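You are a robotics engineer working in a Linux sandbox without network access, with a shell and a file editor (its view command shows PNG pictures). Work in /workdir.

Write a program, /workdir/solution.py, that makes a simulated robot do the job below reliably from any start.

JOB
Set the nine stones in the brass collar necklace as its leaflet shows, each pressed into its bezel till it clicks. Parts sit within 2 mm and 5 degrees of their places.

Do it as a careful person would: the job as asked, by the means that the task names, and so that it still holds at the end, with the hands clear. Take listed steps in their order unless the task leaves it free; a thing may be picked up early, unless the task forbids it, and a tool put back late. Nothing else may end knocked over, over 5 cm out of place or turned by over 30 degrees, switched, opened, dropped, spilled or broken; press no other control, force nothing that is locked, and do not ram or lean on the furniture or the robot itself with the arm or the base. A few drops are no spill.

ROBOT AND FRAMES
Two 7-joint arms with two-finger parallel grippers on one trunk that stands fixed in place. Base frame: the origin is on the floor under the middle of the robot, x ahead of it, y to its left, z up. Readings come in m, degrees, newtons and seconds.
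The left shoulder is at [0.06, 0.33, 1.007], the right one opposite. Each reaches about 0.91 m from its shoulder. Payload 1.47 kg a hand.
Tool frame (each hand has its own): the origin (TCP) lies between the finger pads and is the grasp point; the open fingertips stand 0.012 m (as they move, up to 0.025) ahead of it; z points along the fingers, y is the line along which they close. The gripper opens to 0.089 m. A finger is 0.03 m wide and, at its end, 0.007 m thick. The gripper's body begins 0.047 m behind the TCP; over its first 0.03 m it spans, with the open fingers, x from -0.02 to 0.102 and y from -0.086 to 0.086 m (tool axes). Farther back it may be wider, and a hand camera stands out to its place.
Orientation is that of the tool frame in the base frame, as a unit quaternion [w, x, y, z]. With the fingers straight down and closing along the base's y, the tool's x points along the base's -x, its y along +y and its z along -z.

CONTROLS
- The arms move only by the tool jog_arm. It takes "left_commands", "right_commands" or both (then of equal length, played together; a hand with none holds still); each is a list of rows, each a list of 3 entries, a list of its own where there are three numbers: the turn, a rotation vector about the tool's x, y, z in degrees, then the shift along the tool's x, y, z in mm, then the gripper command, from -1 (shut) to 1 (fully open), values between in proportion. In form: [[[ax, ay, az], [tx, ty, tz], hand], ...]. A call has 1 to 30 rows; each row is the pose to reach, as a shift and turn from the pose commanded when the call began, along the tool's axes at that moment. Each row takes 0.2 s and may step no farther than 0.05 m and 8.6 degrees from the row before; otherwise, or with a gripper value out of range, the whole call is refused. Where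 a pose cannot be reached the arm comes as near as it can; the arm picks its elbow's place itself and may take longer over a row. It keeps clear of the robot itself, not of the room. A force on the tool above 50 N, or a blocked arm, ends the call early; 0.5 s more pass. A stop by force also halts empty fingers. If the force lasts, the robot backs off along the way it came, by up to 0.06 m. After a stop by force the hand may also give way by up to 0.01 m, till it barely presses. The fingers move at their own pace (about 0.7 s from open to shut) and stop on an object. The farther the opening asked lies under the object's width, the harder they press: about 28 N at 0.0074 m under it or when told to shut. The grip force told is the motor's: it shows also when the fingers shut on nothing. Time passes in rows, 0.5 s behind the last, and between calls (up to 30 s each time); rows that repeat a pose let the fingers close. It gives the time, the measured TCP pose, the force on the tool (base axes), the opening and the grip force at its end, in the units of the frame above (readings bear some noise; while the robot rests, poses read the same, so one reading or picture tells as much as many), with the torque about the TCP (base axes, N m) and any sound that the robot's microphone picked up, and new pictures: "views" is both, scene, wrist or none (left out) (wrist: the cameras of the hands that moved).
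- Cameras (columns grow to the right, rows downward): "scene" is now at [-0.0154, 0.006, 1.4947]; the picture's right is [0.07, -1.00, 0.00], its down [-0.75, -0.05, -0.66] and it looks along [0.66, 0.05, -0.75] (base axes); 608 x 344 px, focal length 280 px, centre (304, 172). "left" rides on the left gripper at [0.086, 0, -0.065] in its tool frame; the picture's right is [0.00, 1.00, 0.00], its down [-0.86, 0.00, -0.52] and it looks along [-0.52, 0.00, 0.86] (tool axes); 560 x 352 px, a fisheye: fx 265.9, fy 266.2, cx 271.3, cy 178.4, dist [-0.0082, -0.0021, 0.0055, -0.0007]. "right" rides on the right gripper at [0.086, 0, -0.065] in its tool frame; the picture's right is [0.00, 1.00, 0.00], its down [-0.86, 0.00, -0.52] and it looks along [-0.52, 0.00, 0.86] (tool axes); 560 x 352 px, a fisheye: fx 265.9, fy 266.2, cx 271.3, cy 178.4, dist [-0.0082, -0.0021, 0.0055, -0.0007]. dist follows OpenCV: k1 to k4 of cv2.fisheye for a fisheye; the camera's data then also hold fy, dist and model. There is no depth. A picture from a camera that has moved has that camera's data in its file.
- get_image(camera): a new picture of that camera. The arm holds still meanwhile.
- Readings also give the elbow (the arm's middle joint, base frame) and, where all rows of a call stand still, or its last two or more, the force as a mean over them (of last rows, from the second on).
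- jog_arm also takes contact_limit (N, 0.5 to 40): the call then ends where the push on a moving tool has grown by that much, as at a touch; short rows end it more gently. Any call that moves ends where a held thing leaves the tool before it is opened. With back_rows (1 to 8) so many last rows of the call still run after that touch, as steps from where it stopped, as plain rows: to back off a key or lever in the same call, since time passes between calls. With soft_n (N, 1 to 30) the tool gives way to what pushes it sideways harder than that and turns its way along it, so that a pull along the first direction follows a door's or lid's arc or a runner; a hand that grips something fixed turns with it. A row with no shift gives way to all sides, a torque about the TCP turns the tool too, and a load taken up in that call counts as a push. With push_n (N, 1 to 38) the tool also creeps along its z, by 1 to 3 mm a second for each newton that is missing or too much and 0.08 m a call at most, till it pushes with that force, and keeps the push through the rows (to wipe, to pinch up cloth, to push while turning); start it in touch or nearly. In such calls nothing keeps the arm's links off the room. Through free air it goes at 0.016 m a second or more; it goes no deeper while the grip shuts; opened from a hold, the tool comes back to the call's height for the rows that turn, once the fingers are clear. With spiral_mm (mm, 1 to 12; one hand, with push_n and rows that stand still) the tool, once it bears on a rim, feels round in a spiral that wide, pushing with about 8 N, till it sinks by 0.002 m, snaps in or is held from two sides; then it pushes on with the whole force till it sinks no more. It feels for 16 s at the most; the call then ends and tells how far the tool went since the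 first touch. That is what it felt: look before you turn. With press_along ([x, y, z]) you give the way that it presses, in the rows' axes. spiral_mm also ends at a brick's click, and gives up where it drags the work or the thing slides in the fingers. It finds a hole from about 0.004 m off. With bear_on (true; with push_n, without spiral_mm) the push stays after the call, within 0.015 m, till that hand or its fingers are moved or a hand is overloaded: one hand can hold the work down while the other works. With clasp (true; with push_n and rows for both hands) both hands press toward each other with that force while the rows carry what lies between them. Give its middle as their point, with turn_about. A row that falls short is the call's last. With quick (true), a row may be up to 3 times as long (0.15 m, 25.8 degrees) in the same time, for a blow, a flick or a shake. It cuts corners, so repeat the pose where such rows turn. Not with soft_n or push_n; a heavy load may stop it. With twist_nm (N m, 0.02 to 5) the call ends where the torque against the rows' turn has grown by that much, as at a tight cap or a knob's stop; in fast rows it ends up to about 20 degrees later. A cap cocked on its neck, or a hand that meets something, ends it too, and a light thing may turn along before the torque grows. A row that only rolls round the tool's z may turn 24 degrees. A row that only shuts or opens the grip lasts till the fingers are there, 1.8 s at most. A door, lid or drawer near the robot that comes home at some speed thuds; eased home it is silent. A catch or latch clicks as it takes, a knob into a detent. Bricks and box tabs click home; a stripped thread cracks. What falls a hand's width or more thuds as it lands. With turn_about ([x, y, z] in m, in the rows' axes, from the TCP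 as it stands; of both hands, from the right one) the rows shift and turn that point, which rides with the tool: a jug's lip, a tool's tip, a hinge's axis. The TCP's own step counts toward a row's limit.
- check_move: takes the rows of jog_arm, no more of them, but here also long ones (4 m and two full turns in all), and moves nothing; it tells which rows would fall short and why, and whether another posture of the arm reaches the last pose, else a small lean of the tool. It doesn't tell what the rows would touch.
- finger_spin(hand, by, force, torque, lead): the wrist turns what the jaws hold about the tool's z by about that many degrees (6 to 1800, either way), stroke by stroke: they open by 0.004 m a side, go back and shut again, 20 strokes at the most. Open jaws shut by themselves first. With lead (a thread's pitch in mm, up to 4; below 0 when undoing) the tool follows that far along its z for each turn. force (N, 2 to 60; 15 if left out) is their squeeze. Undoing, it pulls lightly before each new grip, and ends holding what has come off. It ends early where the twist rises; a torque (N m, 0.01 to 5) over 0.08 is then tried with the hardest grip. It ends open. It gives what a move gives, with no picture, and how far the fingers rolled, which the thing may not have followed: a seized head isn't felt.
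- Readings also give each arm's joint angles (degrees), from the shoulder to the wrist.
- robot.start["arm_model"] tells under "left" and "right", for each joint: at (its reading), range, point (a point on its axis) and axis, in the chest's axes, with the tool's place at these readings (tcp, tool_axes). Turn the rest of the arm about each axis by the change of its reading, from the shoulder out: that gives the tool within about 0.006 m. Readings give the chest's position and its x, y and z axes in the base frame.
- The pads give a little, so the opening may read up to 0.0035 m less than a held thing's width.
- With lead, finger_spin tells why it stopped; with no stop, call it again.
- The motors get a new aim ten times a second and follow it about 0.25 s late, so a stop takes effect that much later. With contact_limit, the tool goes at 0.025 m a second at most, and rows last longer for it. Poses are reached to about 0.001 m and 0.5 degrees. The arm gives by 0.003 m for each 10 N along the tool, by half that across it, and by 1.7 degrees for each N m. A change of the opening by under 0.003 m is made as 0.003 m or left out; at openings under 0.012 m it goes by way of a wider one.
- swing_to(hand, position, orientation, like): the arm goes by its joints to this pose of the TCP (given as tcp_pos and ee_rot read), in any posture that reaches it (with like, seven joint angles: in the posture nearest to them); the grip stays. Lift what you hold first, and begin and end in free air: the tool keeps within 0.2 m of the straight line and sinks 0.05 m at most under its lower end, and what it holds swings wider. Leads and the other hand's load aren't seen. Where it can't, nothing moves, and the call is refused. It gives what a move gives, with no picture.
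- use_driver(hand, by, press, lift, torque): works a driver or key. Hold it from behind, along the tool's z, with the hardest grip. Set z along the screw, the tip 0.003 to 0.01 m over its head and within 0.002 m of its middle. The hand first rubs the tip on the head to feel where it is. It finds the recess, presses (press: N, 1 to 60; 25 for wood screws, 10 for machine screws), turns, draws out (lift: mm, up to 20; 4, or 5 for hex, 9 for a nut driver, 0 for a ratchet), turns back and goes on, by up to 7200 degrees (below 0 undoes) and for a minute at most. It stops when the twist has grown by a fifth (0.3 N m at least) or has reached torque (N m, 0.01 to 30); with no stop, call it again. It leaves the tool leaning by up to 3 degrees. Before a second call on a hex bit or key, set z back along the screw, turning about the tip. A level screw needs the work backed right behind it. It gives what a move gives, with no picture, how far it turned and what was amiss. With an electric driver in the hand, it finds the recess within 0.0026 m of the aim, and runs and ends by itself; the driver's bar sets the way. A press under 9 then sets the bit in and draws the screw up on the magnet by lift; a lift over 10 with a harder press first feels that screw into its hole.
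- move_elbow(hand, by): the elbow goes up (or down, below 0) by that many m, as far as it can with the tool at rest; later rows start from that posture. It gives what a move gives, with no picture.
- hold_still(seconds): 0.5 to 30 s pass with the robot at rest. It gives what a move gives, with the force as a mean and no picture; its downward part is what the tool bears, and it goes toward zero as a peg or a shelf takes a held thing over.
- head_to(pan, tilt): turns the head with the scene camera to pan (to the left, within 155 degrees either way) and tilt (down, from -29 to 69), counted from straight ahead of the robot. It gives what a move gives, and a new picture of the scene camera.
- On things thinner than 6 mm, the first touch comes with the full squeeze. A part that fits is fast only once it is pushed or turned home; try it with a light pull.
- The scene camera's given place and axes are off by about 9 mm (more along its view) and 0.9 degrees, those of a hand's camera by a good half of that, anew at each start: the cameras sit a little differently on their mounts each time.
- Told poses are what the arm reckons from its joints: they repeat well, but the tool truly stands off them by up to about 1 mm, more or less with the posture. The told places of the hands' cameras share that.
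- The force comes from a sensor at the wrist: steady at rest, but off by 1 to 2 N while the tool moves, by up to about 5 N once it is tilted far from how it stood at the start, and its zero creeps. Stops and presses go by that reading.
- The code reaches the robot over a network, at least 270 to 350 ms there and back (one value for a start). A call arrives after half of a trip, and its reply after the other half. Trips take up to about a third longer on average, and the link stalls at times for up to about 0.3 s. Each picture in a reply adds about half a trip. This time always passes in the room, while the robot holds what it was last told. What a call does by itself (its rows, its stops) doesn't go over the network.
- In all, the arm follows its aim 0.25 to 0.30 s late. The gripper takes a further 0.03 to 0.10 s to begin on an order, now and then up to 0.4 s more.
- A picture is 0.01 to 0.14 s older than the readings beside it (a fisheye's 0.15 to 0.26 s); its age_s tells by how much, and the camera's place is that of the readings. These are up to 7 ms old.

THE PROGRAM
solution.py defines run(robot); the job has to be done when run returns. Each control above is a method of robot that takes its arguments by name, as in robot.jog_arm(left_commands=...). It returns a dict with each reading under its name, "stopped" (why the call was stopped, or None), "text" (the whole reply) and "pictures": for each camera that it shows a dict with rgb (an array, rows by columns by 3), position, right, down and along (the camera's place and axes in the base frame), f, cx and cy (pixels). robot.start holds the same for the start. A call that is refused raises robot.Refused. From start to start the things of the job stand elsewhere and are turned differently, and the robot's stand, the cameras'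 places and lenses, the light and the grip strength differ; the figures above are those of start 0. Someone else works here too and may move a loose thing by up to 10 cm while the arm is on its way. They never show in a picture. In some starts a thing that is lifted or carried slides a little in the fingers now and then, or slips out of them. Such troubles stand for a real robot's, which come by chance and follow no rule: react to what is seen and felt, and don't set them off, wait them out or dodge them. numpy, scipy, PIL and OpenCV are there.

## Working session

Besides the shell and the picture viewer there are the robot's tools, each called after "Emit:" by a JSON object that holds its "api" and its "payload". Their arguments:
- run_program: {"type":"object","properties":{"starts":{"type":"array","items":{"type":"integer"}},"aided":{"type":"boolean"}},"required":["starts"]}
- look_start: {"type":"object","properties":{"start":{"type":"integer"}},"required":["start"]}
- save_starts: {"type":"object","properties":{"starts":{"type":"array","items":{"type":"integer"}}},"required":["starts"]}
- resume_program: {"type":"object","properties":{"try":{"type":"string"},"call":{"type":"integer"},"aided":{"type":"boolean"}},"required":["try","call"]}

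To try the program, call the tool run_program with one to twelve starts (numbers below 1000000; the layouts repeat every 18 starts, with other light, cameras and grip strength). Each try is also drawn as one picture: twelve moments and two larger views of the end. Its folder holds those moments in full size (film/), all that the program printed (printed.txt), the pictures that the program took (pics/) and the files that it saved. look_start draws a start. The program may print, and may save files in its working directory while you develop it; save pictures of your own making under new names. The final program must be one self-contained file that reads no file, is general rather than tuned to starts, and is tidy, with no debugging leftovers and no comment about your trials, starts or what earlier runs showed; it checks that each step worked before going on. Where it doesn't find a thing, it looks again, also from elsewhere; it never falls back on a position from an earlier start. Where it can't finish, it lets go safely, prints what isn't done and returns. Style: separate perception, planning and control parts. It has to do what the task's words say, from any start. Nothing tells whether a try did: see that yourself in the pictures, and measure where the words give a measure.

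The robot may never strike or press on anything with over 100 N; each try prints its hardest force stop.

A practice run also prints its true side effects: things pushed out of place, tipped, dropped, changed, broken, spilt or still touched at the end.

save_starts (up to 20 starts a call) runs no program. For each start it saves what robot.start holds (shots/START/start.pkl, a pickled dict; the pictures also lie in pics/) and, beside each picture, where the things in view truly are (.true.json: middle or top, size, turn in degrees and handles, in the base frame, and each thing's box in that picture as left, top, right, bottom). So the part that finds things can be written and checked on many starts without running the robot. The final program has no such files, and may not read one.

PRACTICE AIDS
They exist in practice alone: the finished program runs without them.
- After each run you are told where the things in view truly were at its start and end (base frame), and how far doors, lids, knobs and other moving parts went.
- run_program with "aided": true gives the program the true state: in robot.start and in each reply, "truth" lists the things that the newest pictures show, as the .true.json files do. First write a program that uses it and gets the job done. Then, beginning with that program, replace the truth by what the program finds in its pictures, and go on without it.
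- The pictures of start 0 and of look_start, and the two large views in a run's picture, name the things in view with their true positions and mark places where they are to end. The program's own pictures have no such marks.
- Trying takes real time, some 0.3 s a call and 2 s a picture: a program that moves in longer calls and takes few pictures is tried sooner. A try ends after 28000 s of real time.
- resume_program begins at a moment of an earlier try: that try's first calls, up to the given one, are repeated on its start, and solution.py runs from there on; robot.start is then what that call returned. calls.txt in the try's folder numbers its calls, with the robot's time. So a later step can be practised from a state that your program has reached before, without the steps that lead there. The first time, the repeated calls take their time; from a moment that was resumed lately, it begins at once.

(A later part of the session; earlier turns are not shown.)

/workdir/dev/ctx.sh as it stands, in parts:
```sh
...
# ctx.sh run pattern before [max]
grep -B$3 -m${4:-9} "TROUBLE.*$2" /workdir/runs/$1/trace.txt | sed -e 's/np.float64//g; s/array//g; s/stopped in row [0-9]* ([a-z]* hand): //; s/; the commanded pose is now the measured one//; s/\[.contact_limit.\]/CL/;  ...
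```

```bash
cd /workdir; grep -A22 HOOK runs/017_start3/trace.txt | grep "HOOK\|touch_down\|TROUBLE\|= insert" | sed 's/.*touch_down/td/; s/  */ /g' | tr '\n' ' ' | cut -c1-1200; echo; for s in 7 14 16; do echo == $s; grep "= plan\|= examine" runs/017_start$s/trace.txt | sed 's/  */ /g' | cut -c1-130 | awk '/= examine/{e=$0} /= plan.*pad/{print e; print $0}' | head -12; done
```

```text
[90 165] HOOK 7 td [-0.3 0. 3.6] td [ 0. -0.6 4. ] td [-1.4 -0. 3. ] td [ 0.4 -0.6 2.8] td [-0.5 0.7 2.9] td [ 0.3 -0.2 4.2] td [-0.6 -0.9 2.5] [122 222] HOOK -7 td [-0.3 0.2 2.5] td [0.5 0. 2.4] td [-1.6 0.3 2.5] td [-0.2 0.6 4.1] td [-0.9 1. 3.3] td [0.1 1. 2.9] td [-0.7 -0.9 2.7] [208 376] HOOK 10 td [-0.8 -0.7 4.1] td [-0.3 0.3 4.1] td [-1.2 -0. 3.3] td [-0.3 -0.5 3.3] td [ 0. -0. 3.8] td [-0.2 0.4 3.9] [242 436] HOOK 7 td [-0.3 0.1 1.9] [247 447] = insert 0 td [-0.3 -0.3 -0.7] [268 486] !! TROUBLE no pink stone lies where one was seen [370 692] HOOK -9 td [ 1. -0.3 1.9] [375 702] = insert -46.1 td [ 0.2 0.6 -0.6] 

== 7
[112 214] = examine Stone(pink P([ 559.5 -246.2 757.7] y3.0 t18.6) flat=False low 747.3)
[112 214] = plan Carry(0.2 right S([ 551.4 -245.2 751.7] y173.0 l0.0) -> S([576.7 4.3 775.3] y90.0 l-18.0) pad)
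[134 261] = examine Stone(pink P([576.9 -4.4 777.6] y5.2 t178.7) flat=False low 770.1)
[134 261] = plan Carry(40.0 right S([577.2 -3.4 775.6] y-104.8 l0.0) -> S([539.2 -11.6 776.2] y105.0 l0.0) pad)
[156 308] = examine Stone(pink P([539.1 -10.7 777.7] y4.9 t179.8) flat=False low 770.2)
[156 308] = plan Carry(40.0 right S([539.8 -11.4 775.6] y134.9 l0.0) -> S([539.7 -11.5 775.8] y105.0 l0.0) pad)
[179 359] = examine Stone(pink P([540.8 -10.4 777.6] y-2.2 t179.6) flat=False low 770.1)
[179 359] = plan Carry(40.0 right S([541.1 -11.3 775.5] y107.8 l0.0) -> S([539.8 -11.7 775.9] y105.0 l0.0) pad)
[203 412] = examine Stone(pink P([540.8 -11.5 777.7] y4.5 t179.7) flat=False low 770.2)
[203 412] = plan Carry(40.0 right S([541.7 -11.9 775.6] y154.5 l0.0) -> S([539.9 -11.5 775.9] y105.0 l0.0) pad)
[225 457] = examine Stone(pink P([539.9 -10.2 777.6] y-21.0 t178.9) flat=False low 770.1)
[225 457] = plan Carry(40.0 right S([540.3 -11. 775.5] y119.0 l0.0) -> S([576.8 -6.1 776. ] y105.0 l0.0) pad)
== 14
[159 315] = examine Stone(green P([ 523.8 -130.8 750.8] y-197.2 t22.3) flat=False low 740.7)
[159 315] = plan Carry(1.9 right S([ 521.9 -129.9 746.8] y152.8 l0.0) -> S([582.4 107.1 775. ] y-30.0 l-18.0) pad)
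[185 372] = examine Stone(green P([579.9 108.9 777.3] y-17.2 t178.5) flat=False low 769.8)
[185 372] = plan Carry(40.0 left S([579.6 108. 775.3] y72.8 l0.0) -> S([579.2 107.8 775.7] y45.0 l0.0) pad)
[206 414] = examine Stone(green P([580.3 108.6 777.3] y-47.0 t171.3) flat=False low 769.7)
[206 414] = plan Carry(10.4 left S([583.1 105.7 777.3] y133.0 l-24.0) -> S([580.3 109.4 783.4] y-120.0 l54.0) pad)
[228 461] = examine Stone(green P([575. 105. 778.8] y57.0 t92.6) flat=False low 769.6)
[228 461] = plan Carry(5.8 left S([571.8 100. 773.3] y57.0 l-6.0) -> S([587.8 110.4 783.6] y-165.0 l54.0) pad)
[278 566] = examine Stone(green P([572.4 106.2 777.7] y26.0 t160.6) flat=False low 769.9)
[278 566] = plan Carry(7.1 left S([576.8 108.5 774.1] y-154.0 l-12.0) -> S([582.6 113.4 782.4] y-120.0 l54.0) pad)
[348 712] = examine Stone(green P([578.8 107.7 778.5] y57.5 t91.0) flat=False low 769.4)
[348 712] = plan Carry(5.3 left S([582. 112.8 773. ] y-122.5 l-6.0) -> S([548.8 108.3 783.2] y-165.0 l54.0) pad)
== 16
[157 299] = examine Stone(green P([ 607.1 -364.6 751.3] y-203.2 t20.5) flat=False low 741.3)
[157 299] = plan Carry(1.4 right S([ 603.3 -362.9 746.8] y156.8 l0.0) -> S([534.3 -83.1 775.2] y-90.0 l-18.0) pad)
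[179 344] = examine Stone(green P([534.6 -77.7 777.6] y-268.2 t178.3) flat=False low 770.1)
[179 344] = plan Carry(40.0 right S([535.5 -77.7 775.6] y-178.2 l0.0) -> S([533.6 -79.1 776.1] y90.0 l0.0) pad)
[200 387] = examine Stone(green P([534. -78. 777.7] y-0.2 t176.6) flat=False low 770.2)
[200 387] = plan Carry(40.1 right S([534.1 -79. 775.7] y89.8 l0.0) -> S([533.4 -79.3 776. ] y90.0 l0.0) pad)
[222 432] = examine Stone(green P([534.2 -79.9 777.7] y0.6 t176.5) flat=False low 770.2)
[222 432] = plan Carry(40.1 right S([534.1 -80.9 775.7] y90.6 l0.0) -> S([533.1 -79.2 776. ] y90.0 l0.0) pad)
[243 474] = examine Stone(green P([533.9 -78.1 777.8] y-0.3 t178.0) flat=False low 770.3)
[243 474] = plan Carry(40.1 right S([534. -79.1 775.8] y89.7 l0.0) -> S([533.7 -79.4 775.8] y90.0 l0.0) pad)
[265 520] = examine Stone(green P([533.9 -77.7 777.6] y1.1 t178.7) flat=False low 770.0)
[265 520] = plan Carry(40.0 right S([533.9 -78.7 775.6] y91.1 l0.0) -> S([533.5 -79.3 776. ] y90.0 l0.0) pad)
```

```bash
cd /workdir && grep -B9 "red stone has moved" runs/017_start13/trace.txt | grep "locate\|= examine\|= plan\|check" | sed 's/np.float64//g; s/  */ /g' | cut -c1-170 | head -16; grep -h "  off" runs/017_start*/trace.txt | sed 's/  */ /g' | cut -c1-170
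```

```text
[477 927] locate pic 107 [(19, 0.48), (24, 0.52), (24, 0.52), (24, 0.52), (60, 0.41)] TRUE ([0.52, 0.074, 0.747], -70.0, 160)
[477 927] = examine Stone(red P([519.4 75.9 750.5] y19.9 t23.7) flat=False low 740.1)
[477 927] = plan Carry(2.6 left S([517.7 85.7 748.6] y99.9 l-6.0) -> S([581.6 -97.6 780.2] y-105.0 l-24.0) pad)
[482 936] check pic 108 None [0.23, 0.22]
[498 963] locate pic 115 [(22, 0.53), (23, 0.53), (23, 0.53), (23, 0.53), (58, 0.42)] TRUE ([0.52, 0.074, 0.747], -70.0, 160)
[498 963] = examine Stone(red P([519.4 75.9 750.5] y19.8 t22.6) flat=False low 740.2)
[498 963] = plan Carry(2.5 left S([517.8 85.8 748.6] y99.8 l-6.0) -> S([581.5 -97.7 780.4] y-105.0 l-24.0) pad)
[503 973] check pic 116 None [0.25, 0.29]
[530 1019] locate pic 127 [(18, 0.45), (24, 0.5), (23, 0.5), (24, 0.49), (60, 0.42)] TRUE ([0.52, 0.074, 0.747], -70.0, 160)
[530 1019] = examine Stone(red P([519.5 76.2 750.7] y20.0 t23.4) flat=False low 740.2)
[530 1019] = plan Carry(1.5 left S([518.5 82.1 747. ] y100.0 l0.0) -> S([581.3 -95.7 777.4] y-105.0 l-24.0) pad)
[535 1029] check pic 128 None [0.29, 0.27]
[569 1086] locate pic 143 [(22, 0.52), (23, 0.53), (23, 0.53), (23, 0.53), (60, 0.44)] TRUE ([0.52, 0.074, 0.747], -70.0, 160)
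[569 1086] = examine Stone(red P([519.4 75.8 750.6] y19.8 t23.3) flat=False low 740.2)
[569 1086] = plan Carry(2.5 left S([517.8 85.7 748.6] y99.8 l-6.0) -> S([581.3 -97.8 780. ] y-105.0 l-24.0) pad)
[574 1096] check pic 144 None [0.17, 0.2]
[250 508] off l S([601.8 148.1 816.8] y-120.3 l0.2) want S([635.5 13.9 815. ] y-120.0 l0.0) [9.2, 79.1, 72.5, 25.6, 110.2, -92.2, -86.7]
[251 510] off l S([601.8 148.1 816.8] y-120.3 l0.2) want S([635.5 13.9 815. ] y-120.0 l0.0) [9.2, 79.1, 72.5, 25.6, 110.2, -92.2, -86.7]
[254 518] off l S([585. 312. 916.9] y139.7 l12.3) want S([576.2 427.4 979.4] y70.0 l20.0) [-39.6, 77.2, 105.4, 81.2, 99.7, -94.5, -175.7]
[255 520] off l S([585.1 311.8 916.8] y139.8 l12.3) want S([576.2 427.4 979.4] y70.0 l20.0) [-39.6, 77.1, 105.3, 81.2, 99.7, -94.5, -175.6]
[256 521] off l S([580. 313.4 916.8] y139.3 l12.3) want S([360. 470. 970.] y75.0 l0.0) [-40.8, 77.2, 105.6, 83.1, 100.1, -94.4, -175.3]
[257 523] off l S([580.1 313.5 916.8] y139.3 l12.3) want S([360. 470. 970.] y75.0 l0.0) [-40.7, 77.2, 105.6, 83.0, 100.1, -94.4, -175.3]
[261 536] off l S([577.6 311.2 929.4] y139.0 l12.4) want S([576.2 427.4 979.4] y70.0 l20.0) [139.5, -75.2, -74.6, 82.1, 102.1, -94.6, -175.7]
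[262 538] off l S([577.6 311.3 929.3] y139.0 l12.4) want S([576.2 427.4 979.4] y70.0 l20.0) [139.5, -75.2, -74.6, 82.1, 102.1, -94.6, -175.7]
[942 1917] off r S([ 366. -471.5 968.9] y-74.2 l0.2) want S([ 360. -470. 970.] y-75.0 l0.0) [-4.0, -28.3, -17.7, 137.8, -8.8, 69.8, -122.4]
[943 1919] off r S([ 366.2 -471. 968.8] y-74.1 l0.2) want S([ 360. -470. 970.] y-75.0 l0.0) [-4.0, -28.3, -17.7, 137.8, -8.8, 69.8, -122.4]
[363 750] off r S([ 357.3 -469.4 963. ] y-75.2 l0.4) want S([ 360. -470. 970.] y-75.0 l0.0) [-13.4, -29.2, -10.4, 140.3, -4.9, 68.5, -125.5]
[364 752] off r S([ 357.4 -469.4 963. ] y-75.2 l0.4) want S([ 360. -470. 970.] y-75.0 l0.0) [-13.4, -29.2, -10.4, 140.3, -4.9, 68.5, -125.5]
```

```bash
cd /workdir; wc -l src/*.py dev/trace.py; cat src/a_head.py src/b_things.py; cat dev/trace.py
```

```text
   77 src/a_head.py
  138 src/b_things.py
  210 src/c_vision.py
   84 src/d1_table.py
   69 src/d2_survey.py
  202 src/d3_stone.py
  242 src/e_plan.py
  225 src/f_grasp.py
  191 src/g_control.py
  519 src/h_job.py
  107 dev/trace.py
 2064 total
"""Set the nine stones in the brass collar necklace, in the order of its leaflet.

Parts: knowledge of the things, perception, planning, control, and the job itself.
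Lengths are in metres and angles in degrees, unless a name says otherwise.
"""
from contextlib import suppress
from copy import copy
from dataclasses import dataclass
from itertools import combinations, product

import cv2
import numpy as np
from scipy import ndimage
from scipy.spatial.transform import Rotation

MM = 0.001
UP = np.array([0.0, 0.0, 1.0])


def rot_z(angle):
    return Rotation.from_euler("z", angle, degrees=True).as_matrix()


def rot_y(angle):
    return Rotation.from_euler("y", angle, degrees=True).as_matrix()


def rot_vec(radians):
    return Rotation.from_rotvec(radians).as_matrix()


def unit(v):
    return v / (np.linalg.norm(v, axis=-1, keepdims=True) + 1e-12)


def wrap(angle, period=360.0):
    return (angle + period / 2) % period - period / 2


def heading(v):
    return np.degrees(np.arctan2(v[1], v[0]))


@dataclass
class Pose:
    """A frame in the base frame: its origin and, as columns, its axes."""
    origin: np.ndarray
    axes: np.ndarray

    def place(self, points):
        return np.asarray(points) @ self.axes.T + self.origin

    def local(self, points):
        return (np.asarray(points) - self.origin) @ self.axes

    def times(self, other):
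        return Pose(self.place(other.origin), self.axes @ other.axes)

    def inverse(self):
        return Pose(-self.origin @ self.axes, self.axes.T)

    def nudged(self, step):
        """Shifted by step[:3] and turned about its origin by step[3:6] (radians), in base axes."""
        return Pose(self.origin + step[:3], rot_vec(step[3:6]) @ self.axes)

    def shifted(self, shift):
        return Pose(self.origin + shift, self.axes)

    @property
    def yaw(self):
        return heading(self.axes[:, 1]) - 90.0

    @property
    def tilt(self):
        return np.degrees(np.arccos(np.clip(self.axes[2, 2], -1, 1)))


# ======================================================================================
# The things: sizes and shapes
# ======================================================================================

TABLE_Z = 0.740
BOARD_HEIGHT = 6 * MM
PLATE_HEIGHT = 32 * MM          # top of the collar's plate over the table

# The collar's frame lies in the top of the plate, at the middle of its arc; y points to the opening.
ARC_RADIUS = 97.5 * MM
ARC_END = 101.0
PLATE_THICKNESS = 0.2 * MM
PAD_DEPTH = 1.5 * MM            # the dark pad under the plate's top
RIM_HEIGHT = 4.5 * MM
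PROUD = 1 * MM                  # a stone in its bezel stands this much higher till it clicks
BLOCK_CENTRE = np.array([0.0, -39.4 * MM])
BLOCK_HALF = np.array([135 * MM, 87.5 * MM])


def block_middle(collar):
    return collar.place(np.append(BLOCK_CENTRE, 0))


def over_block(collar, points, margin=0.0):
    return np.all(abs(collar.local(points)[..., :2] - BLOCK_CENTRE) < BLOCK_HALF + margin, -1)


def plate_half_width(angle):
    return (16.2 + 6.5 * np.exp(-(angle / 17.2) ** 2)) * MM


def on_arc(angle, radius=ARC_RADIUS):
    a = np.radians(angle)
    return np.stack([radius * np.sin(a), -radius * np.cos(a), np.zeros_like(a * radius)], -1)


def on_plate(collar, points, margin=0.0):
    x, y, _ = np.moveaxis(collar.local(points), -1, 0)
    angle = np.degrees(np.arctan2(x, -y))
    return (abs(np.hypot(x, y) - ARC_RADIUS) < plate_half_width(angle) + margin) & (abs(angle) < ARC_END + 5)


def on_open_pad(collar, place):
    return bool(over_block(collar, place, -15 * MM) and not on_plate(collar, place, 15 * MM))


def resting_levels(collar, place):
    """The heights of the surfaces that a stone can lie on at this place."""
    if on_open_pad(collar, place):
        return [collar.origin[2] - PAD_DEPTH]
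    if over_block(collar, place):
        return [collar.origin[2] + z for z in (-PAD_DEPTH, PROUD, RIM_HEIGHT)]
    return [TABLE_Z, TABLE_Z + BOARD_HEIGHT]


def plate_outline():
    """Points round the plate's edge and their outward normals."""
    angles = np.arange(-98.0, 98.1, 2.0)
    points, normals = [], []
    for side in (1, -1):
        here, ahead = (on_arc(a, ARC_RADIUS + side * plate_half_width(a)) for a in (angles, angles + 0.01))
        points.append(here)
        normals.append(side * np.cross(unit(ahead - here), UP))
        radii = ARC_RADIUS + np.linspace(-13, 13, 9) * MM
        points.append(on_arc(np.full(9, side * ARC_END), radii))
        normals.append(np.tile(unit(on_arc(side * (ARC_END + 90.0))), (9, 1)))
    return np.vstack(points), np.vstack(normals)


STONE_HEIGHT = 15 * MM
STONE_WALL = 9 * MM             # straight wall over the flat base; the dome sits on it
# Height over the base and width, as a part of the whole, of the rings that make up a stone.
STONE_RINGS = [(0.0, 0.92), (1.0, 1.0), (9.0, 1.0), (10.3, 0.976), (11.5, 0.91), (12.5, 0.815),
               (13.4, 0.68), (14.2, 0.5), (14.8, 0.26), (15.0, 0.05)]


@dataclass(eq=False)
class Kind:
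    """A kind of stone. Its frame lies in the middle of its box, z toward the dome, y along its length."""
    name: str
    half: tuple                 # half width and half length
    cut: str
    bezel_angles: tuple         # where its bezels lie on the arc

    def __post_init__(self):
        a, b = self.half
        if self.cut == "square":
            short = a - 2 * MM
            girdle = np.array([[sx * x, sy * y] for sx in (1, -1) for sy in (1, -1)
                               for x, y in ((a, short), (short, a))])
        else:
            t = np.radians(np.arange(0, 360, 10))
            girdle = np.c_[a * np.cos(t), b * np.sin(t)]
        self.points = np.vstack([np.c_[girdle * scale, np.full(len(girdle), z * MM - STONE_HEIGHT / 2)]
                                 for z, scale in STONE_RINGS])
        self.symmetry = {"round": None, "oval": 180.0, "square": 90.0}[self.cut]

    def extent(self, direction):
        """How far the stone reaches from its middle along directions given in its own axes."""
        return (np.asarray(direction) @ self.points.T).max(-1)


# In the order of the leaflet's steps.
KINDS = [Kind("purple", (13.5 * MM, 18.8 * MM), "oval", (0.0,)),
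         Kind("pink", (11.2 * MM, 11.2 * MM), "round", (24.5, -24.5)),
         Kind("green", (9.0 * MM, 13.5 * MM), "oval", (46.1, -46.1)),
         Kind("white", (11.2 * MM, 11.2 * MM), "round", (67.0, -67.0)),
         Kind("red", (9.0 * MM, 9.0 * MM), "square", (88.0, -88.0))]
KIND = {kind.name: kind for kind in KINDS}


@dataclass
class Stone:
    kind: Kind
    pose: Pose
    flat: bool = False          # it lies on its base, on a level surface

    def reach(self, direction):
        return self.kind.extent(direction @ self.pose.axes)

    def width(self, direction):
        return self.reach(direction) + self.reach(-direction)

    @property
    def lowest(self):
        return self.pose.origin[2] - self.reach(-UP)


def seat(collar, angle):
    """The pose of a stone that is set in the bezel at this angle."""
    return Pose(collar.place(on_arc(angle) + UP * STONE_HEIGHT / 2), rot_z(collar.yaw))


LEAFLET_WIDTH = 0.42
LEAFLET_HEIGHT = 0.265
LEAFLET_LEAN = 30.0




# ---- dev tracing (not part of the final program)
import pickle, functools, traceback
np.set_printoptions(precision=1, suppress=True, linewidth=200)
LOG=[]; OUT=open('trace.txt','w'); NOW={'t':0,'truth':{}, 'job':None,'n':0}
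def say(*a): print('[%d %.0f]'%(NOW['n'],NOW['t']),*a,file=OUT,flush=True)
def mm(p): return np.round(np.asarray(p)*1000,1)
class Proxy:
    def __init__(s,r): s._r=r; s.start=r.start; s.Refused=r.Refused
    def __getattr__(s,n):
        f=getattr(s._r,n)
        def g(**k):
            r=f(**k); NOW['t']=r.get('time_s',NOW['t']); NOW['n']+=1
            if r.get('truth'): NOW['truth']=r['truth']
            if r.get('pictures'): NOW['pic']=r['pictures']
            extra=[l for l in r['text'].split('\n') if l and not l.startswith(('left','right','chest','head','time','stops so far','truth'))]
            if n in('move_elbow','swing_to'): say('    ',n,k['hand'][0],np.round(NOW.get('q',{}).get(k['hand'],[0])[:3]),'->',np.round(r[k['hand']+'_joint angles'][:3]),r['stopped'] or '')
            if 'left_joint angles' in r: NOW['q']={h:r[h+'_joint angles'] for h in('left','right')}
            if n=='jog_arm':
                side='left' if 'left_commands' in k else 'right'; opts={a:b for a,b in k.items() if 'commands' not in a}
                if any('reach' in e for e in extra): say('    q',r[side+'_joint angles'])
                if 'push_n' in opts or extra or np.linalg.norm(r[side+'_ft_force'])>4.5:
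                    say('    jog',side[0],list(opts),mm(r[side+'_tcp_pos']),'F',r[side+'_ft_force'],'op',r[side+'_opening'],[e.replace('the force on the tool changed by as much as was asked; the commanded pose now lies on the row\'s line, as far along as the tool got','touch')[:260] for e in extra])
            return r
        return g
def desc(x):
    if isinstance(x,Arm): return x.side[0]
    if isinstance(x,Kind): return x.name
    if isinstance(x,Pose): return 'P(%s y%.1f t%.1f)'%(mm(x.origin),x.yaw,x.tilt)
    if isinstance(x,Stance): return 'S(%s y%.1f l%.1f)'%(mm(x.tip),wrap(x.yaw),x.lean)
    if isinstance(x,Stone): return 'Stone(%s %s flat=%s low %.1f)'%(x.kind.name,desc(x.pose),x.flat,x.lowest*1000)
    if isinstance(x,Sighting): return '%s%s%.2f'%(x.kind.name,mm(x.place).round(),x.strength)
    if isinstance(x,Carry): return 'Carry(%.1f %s %s -> %s %s)'%(x.cost,x.side,desc(x.pick),desc(x.put),'bezel' if x.into_bezel else 'pad')
    if isinstance(x,(tuple,list)): return '('+', '.join(desc(y) for y in x if not isinstance(y,(View,Job)))+')'
    if isinstance(x,View): return 'view'
    if isinstance(x,np.ndarray): return str(mm(x)) if x.size<7 else 'arr'
    if isinstance(x,(float,np.floating)): return '%.4g'%x
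    return str(x)
def traced(f,name,pre=True,args=True):
    @functools.wraps(f)
    def g(*a,**k):
        if pre: say('>',name,desc(a) if args else '')
        r=f(*a,**k)
        if r is not None or not pre: say('  =',name,desc(r))
        return r
    return g
for n in 'examine pick lay_down insert press_home overview find_collar put_back put_down_here'.split(): setattr(Job,n,traced(getattr(Job,n),n))
for n in 'plan line_up'.split(): setattr(Job,n,traced(getattr(Job,n),n,False))
calibrate=traced(calibrate,'calibrate',False)
_fc=fit_collar
def fit_collar(v,g,*a,**k):
    r=_fc(v,g,*a,**k)
    if 'slack' not in k: say('    collar',desc(r[0]),r[1],'moved',mm(r[0].origin-g.origin),'%.2f'%wrap(r[0].yaw-g.yaw))
    return r
_fs=fit_stone
def fit_stone(*a,**k):
    r=_fs(*a,**k); NOW.setdefault('ag',[]).append((round(r[0].tilt),round(float(r[1]),2))); return r
_cs=check_stone
def check_stone(v,st,*a,**k):
    NOW['ag']=[]; r=_cs(v,st,*a,**k); LOG[-1]['check']=(st.kind.name,st.pose.origin,st.pose.axes,None if r is None else (r.origin,r.axes))
    say('    check pic',len(LOG)-1,None if r is None else (mm((r.origin-st.pose.origin)@rot_z(NOW['yaw'])),round(wrap(r.yaw-st.pose.yaw),1)),[a for _,a in NOW['ag']]); return r
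_ls=locate_stone
def locate_stone(vs,kind,place,collar):
    NOW['ag']=[]; r=_ls(vs,kind,place,collar); T=[t for t in NOW['truth'] if kind.name in t['name'] and t['name'].endswith('stone')]
    t=min(T,key=lambda t:np.linalg.norm(place-t['centre']),default=None)
    LOG[-1]['locate']=(kind.name,place,collar.origin,collar.axes)
    say('    locate pic',len(LOG)-1,NOW['ag'],'TRUE',t and (t['centre'],t['yaw'],t['tilt'])); return r
_look=Arm.look
def look(s):
    v=_look(s); NOW['yaw']=s.stance.yaw; LOG.append(dict(pic=NOW['pic'][s.side],side=s.side,tool=(s.tool.origin,s.tool.axes),opening=s.opening,mount=s.mount.copy(),truth=NOW['truth'],n=NOW['n'])); return v
Arm.look=look
_ns=Table.note_stones
def note_stones(s,*a):
    old=list(s.loose); _ns(s,*a); say('    seen',desc([x for x in s.loose if not any(x is o for o in old)]))
Table.note_stones=note_stones
_so=Arm.set_opening
def set_opening(s,o): _so(s,o); say('    opening %.1f -> %.1f'%(o*1000,s.opening*1000),desc(s.stance))
Arm.set_opening=set_opening
_sa=Arm.stands_at
def stands_at(s,st):
    r=_sa(s,st)
    if not r: say('    off',s.side[0],desc(s.stance),'want',desc(st),s.reply[s.side+'_joint angles'])
    return r
Arm.stands_at=stands_at
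_td=Arm.touch_down
def touch_down(s,st,**k):
    r=_td(s,st,**k); say('    touch_down',None if r is None else mm((s.stance.tip-st.tip)@rot_z(st.yaw))); return r
Arm.touch_down=touch_down
_tr=Trouble.__init__
def _ti(s,*a): Exception.__init__(s,*a); say('!! TROUBLE',*a)
Trouble.__init__=_ti
_lu=Job.line_up
def line_up(s):
    st,a=_lu(s)
    if HOOK and s.load.kind.symmetry:
        d=HOOK.pop(0); c=seat(s.table.collar,a).origin; say('HOOK',d)
        st=Stance(c+rot_z(d)@(st.tip-c),st.yaw+d,st.lean)
    return st,a
Job.line_up=line_up
HOOK=[]
_run=run
def run(robot):
    if any(abs(x['centre'][0]-0.472)<1e-3 and abs(x['centre'][1]-0.094)<1e-3 for x in robot.start.get('truth',[])): HOOK.extend([7,-7,10,7,-9])
    try: _run(Proxy(robot))
    except Exception: say(traceback.format_exc()); raise
    finally: say('END'); pickle.dump(LOG,open('log.pkl','wb'))
```

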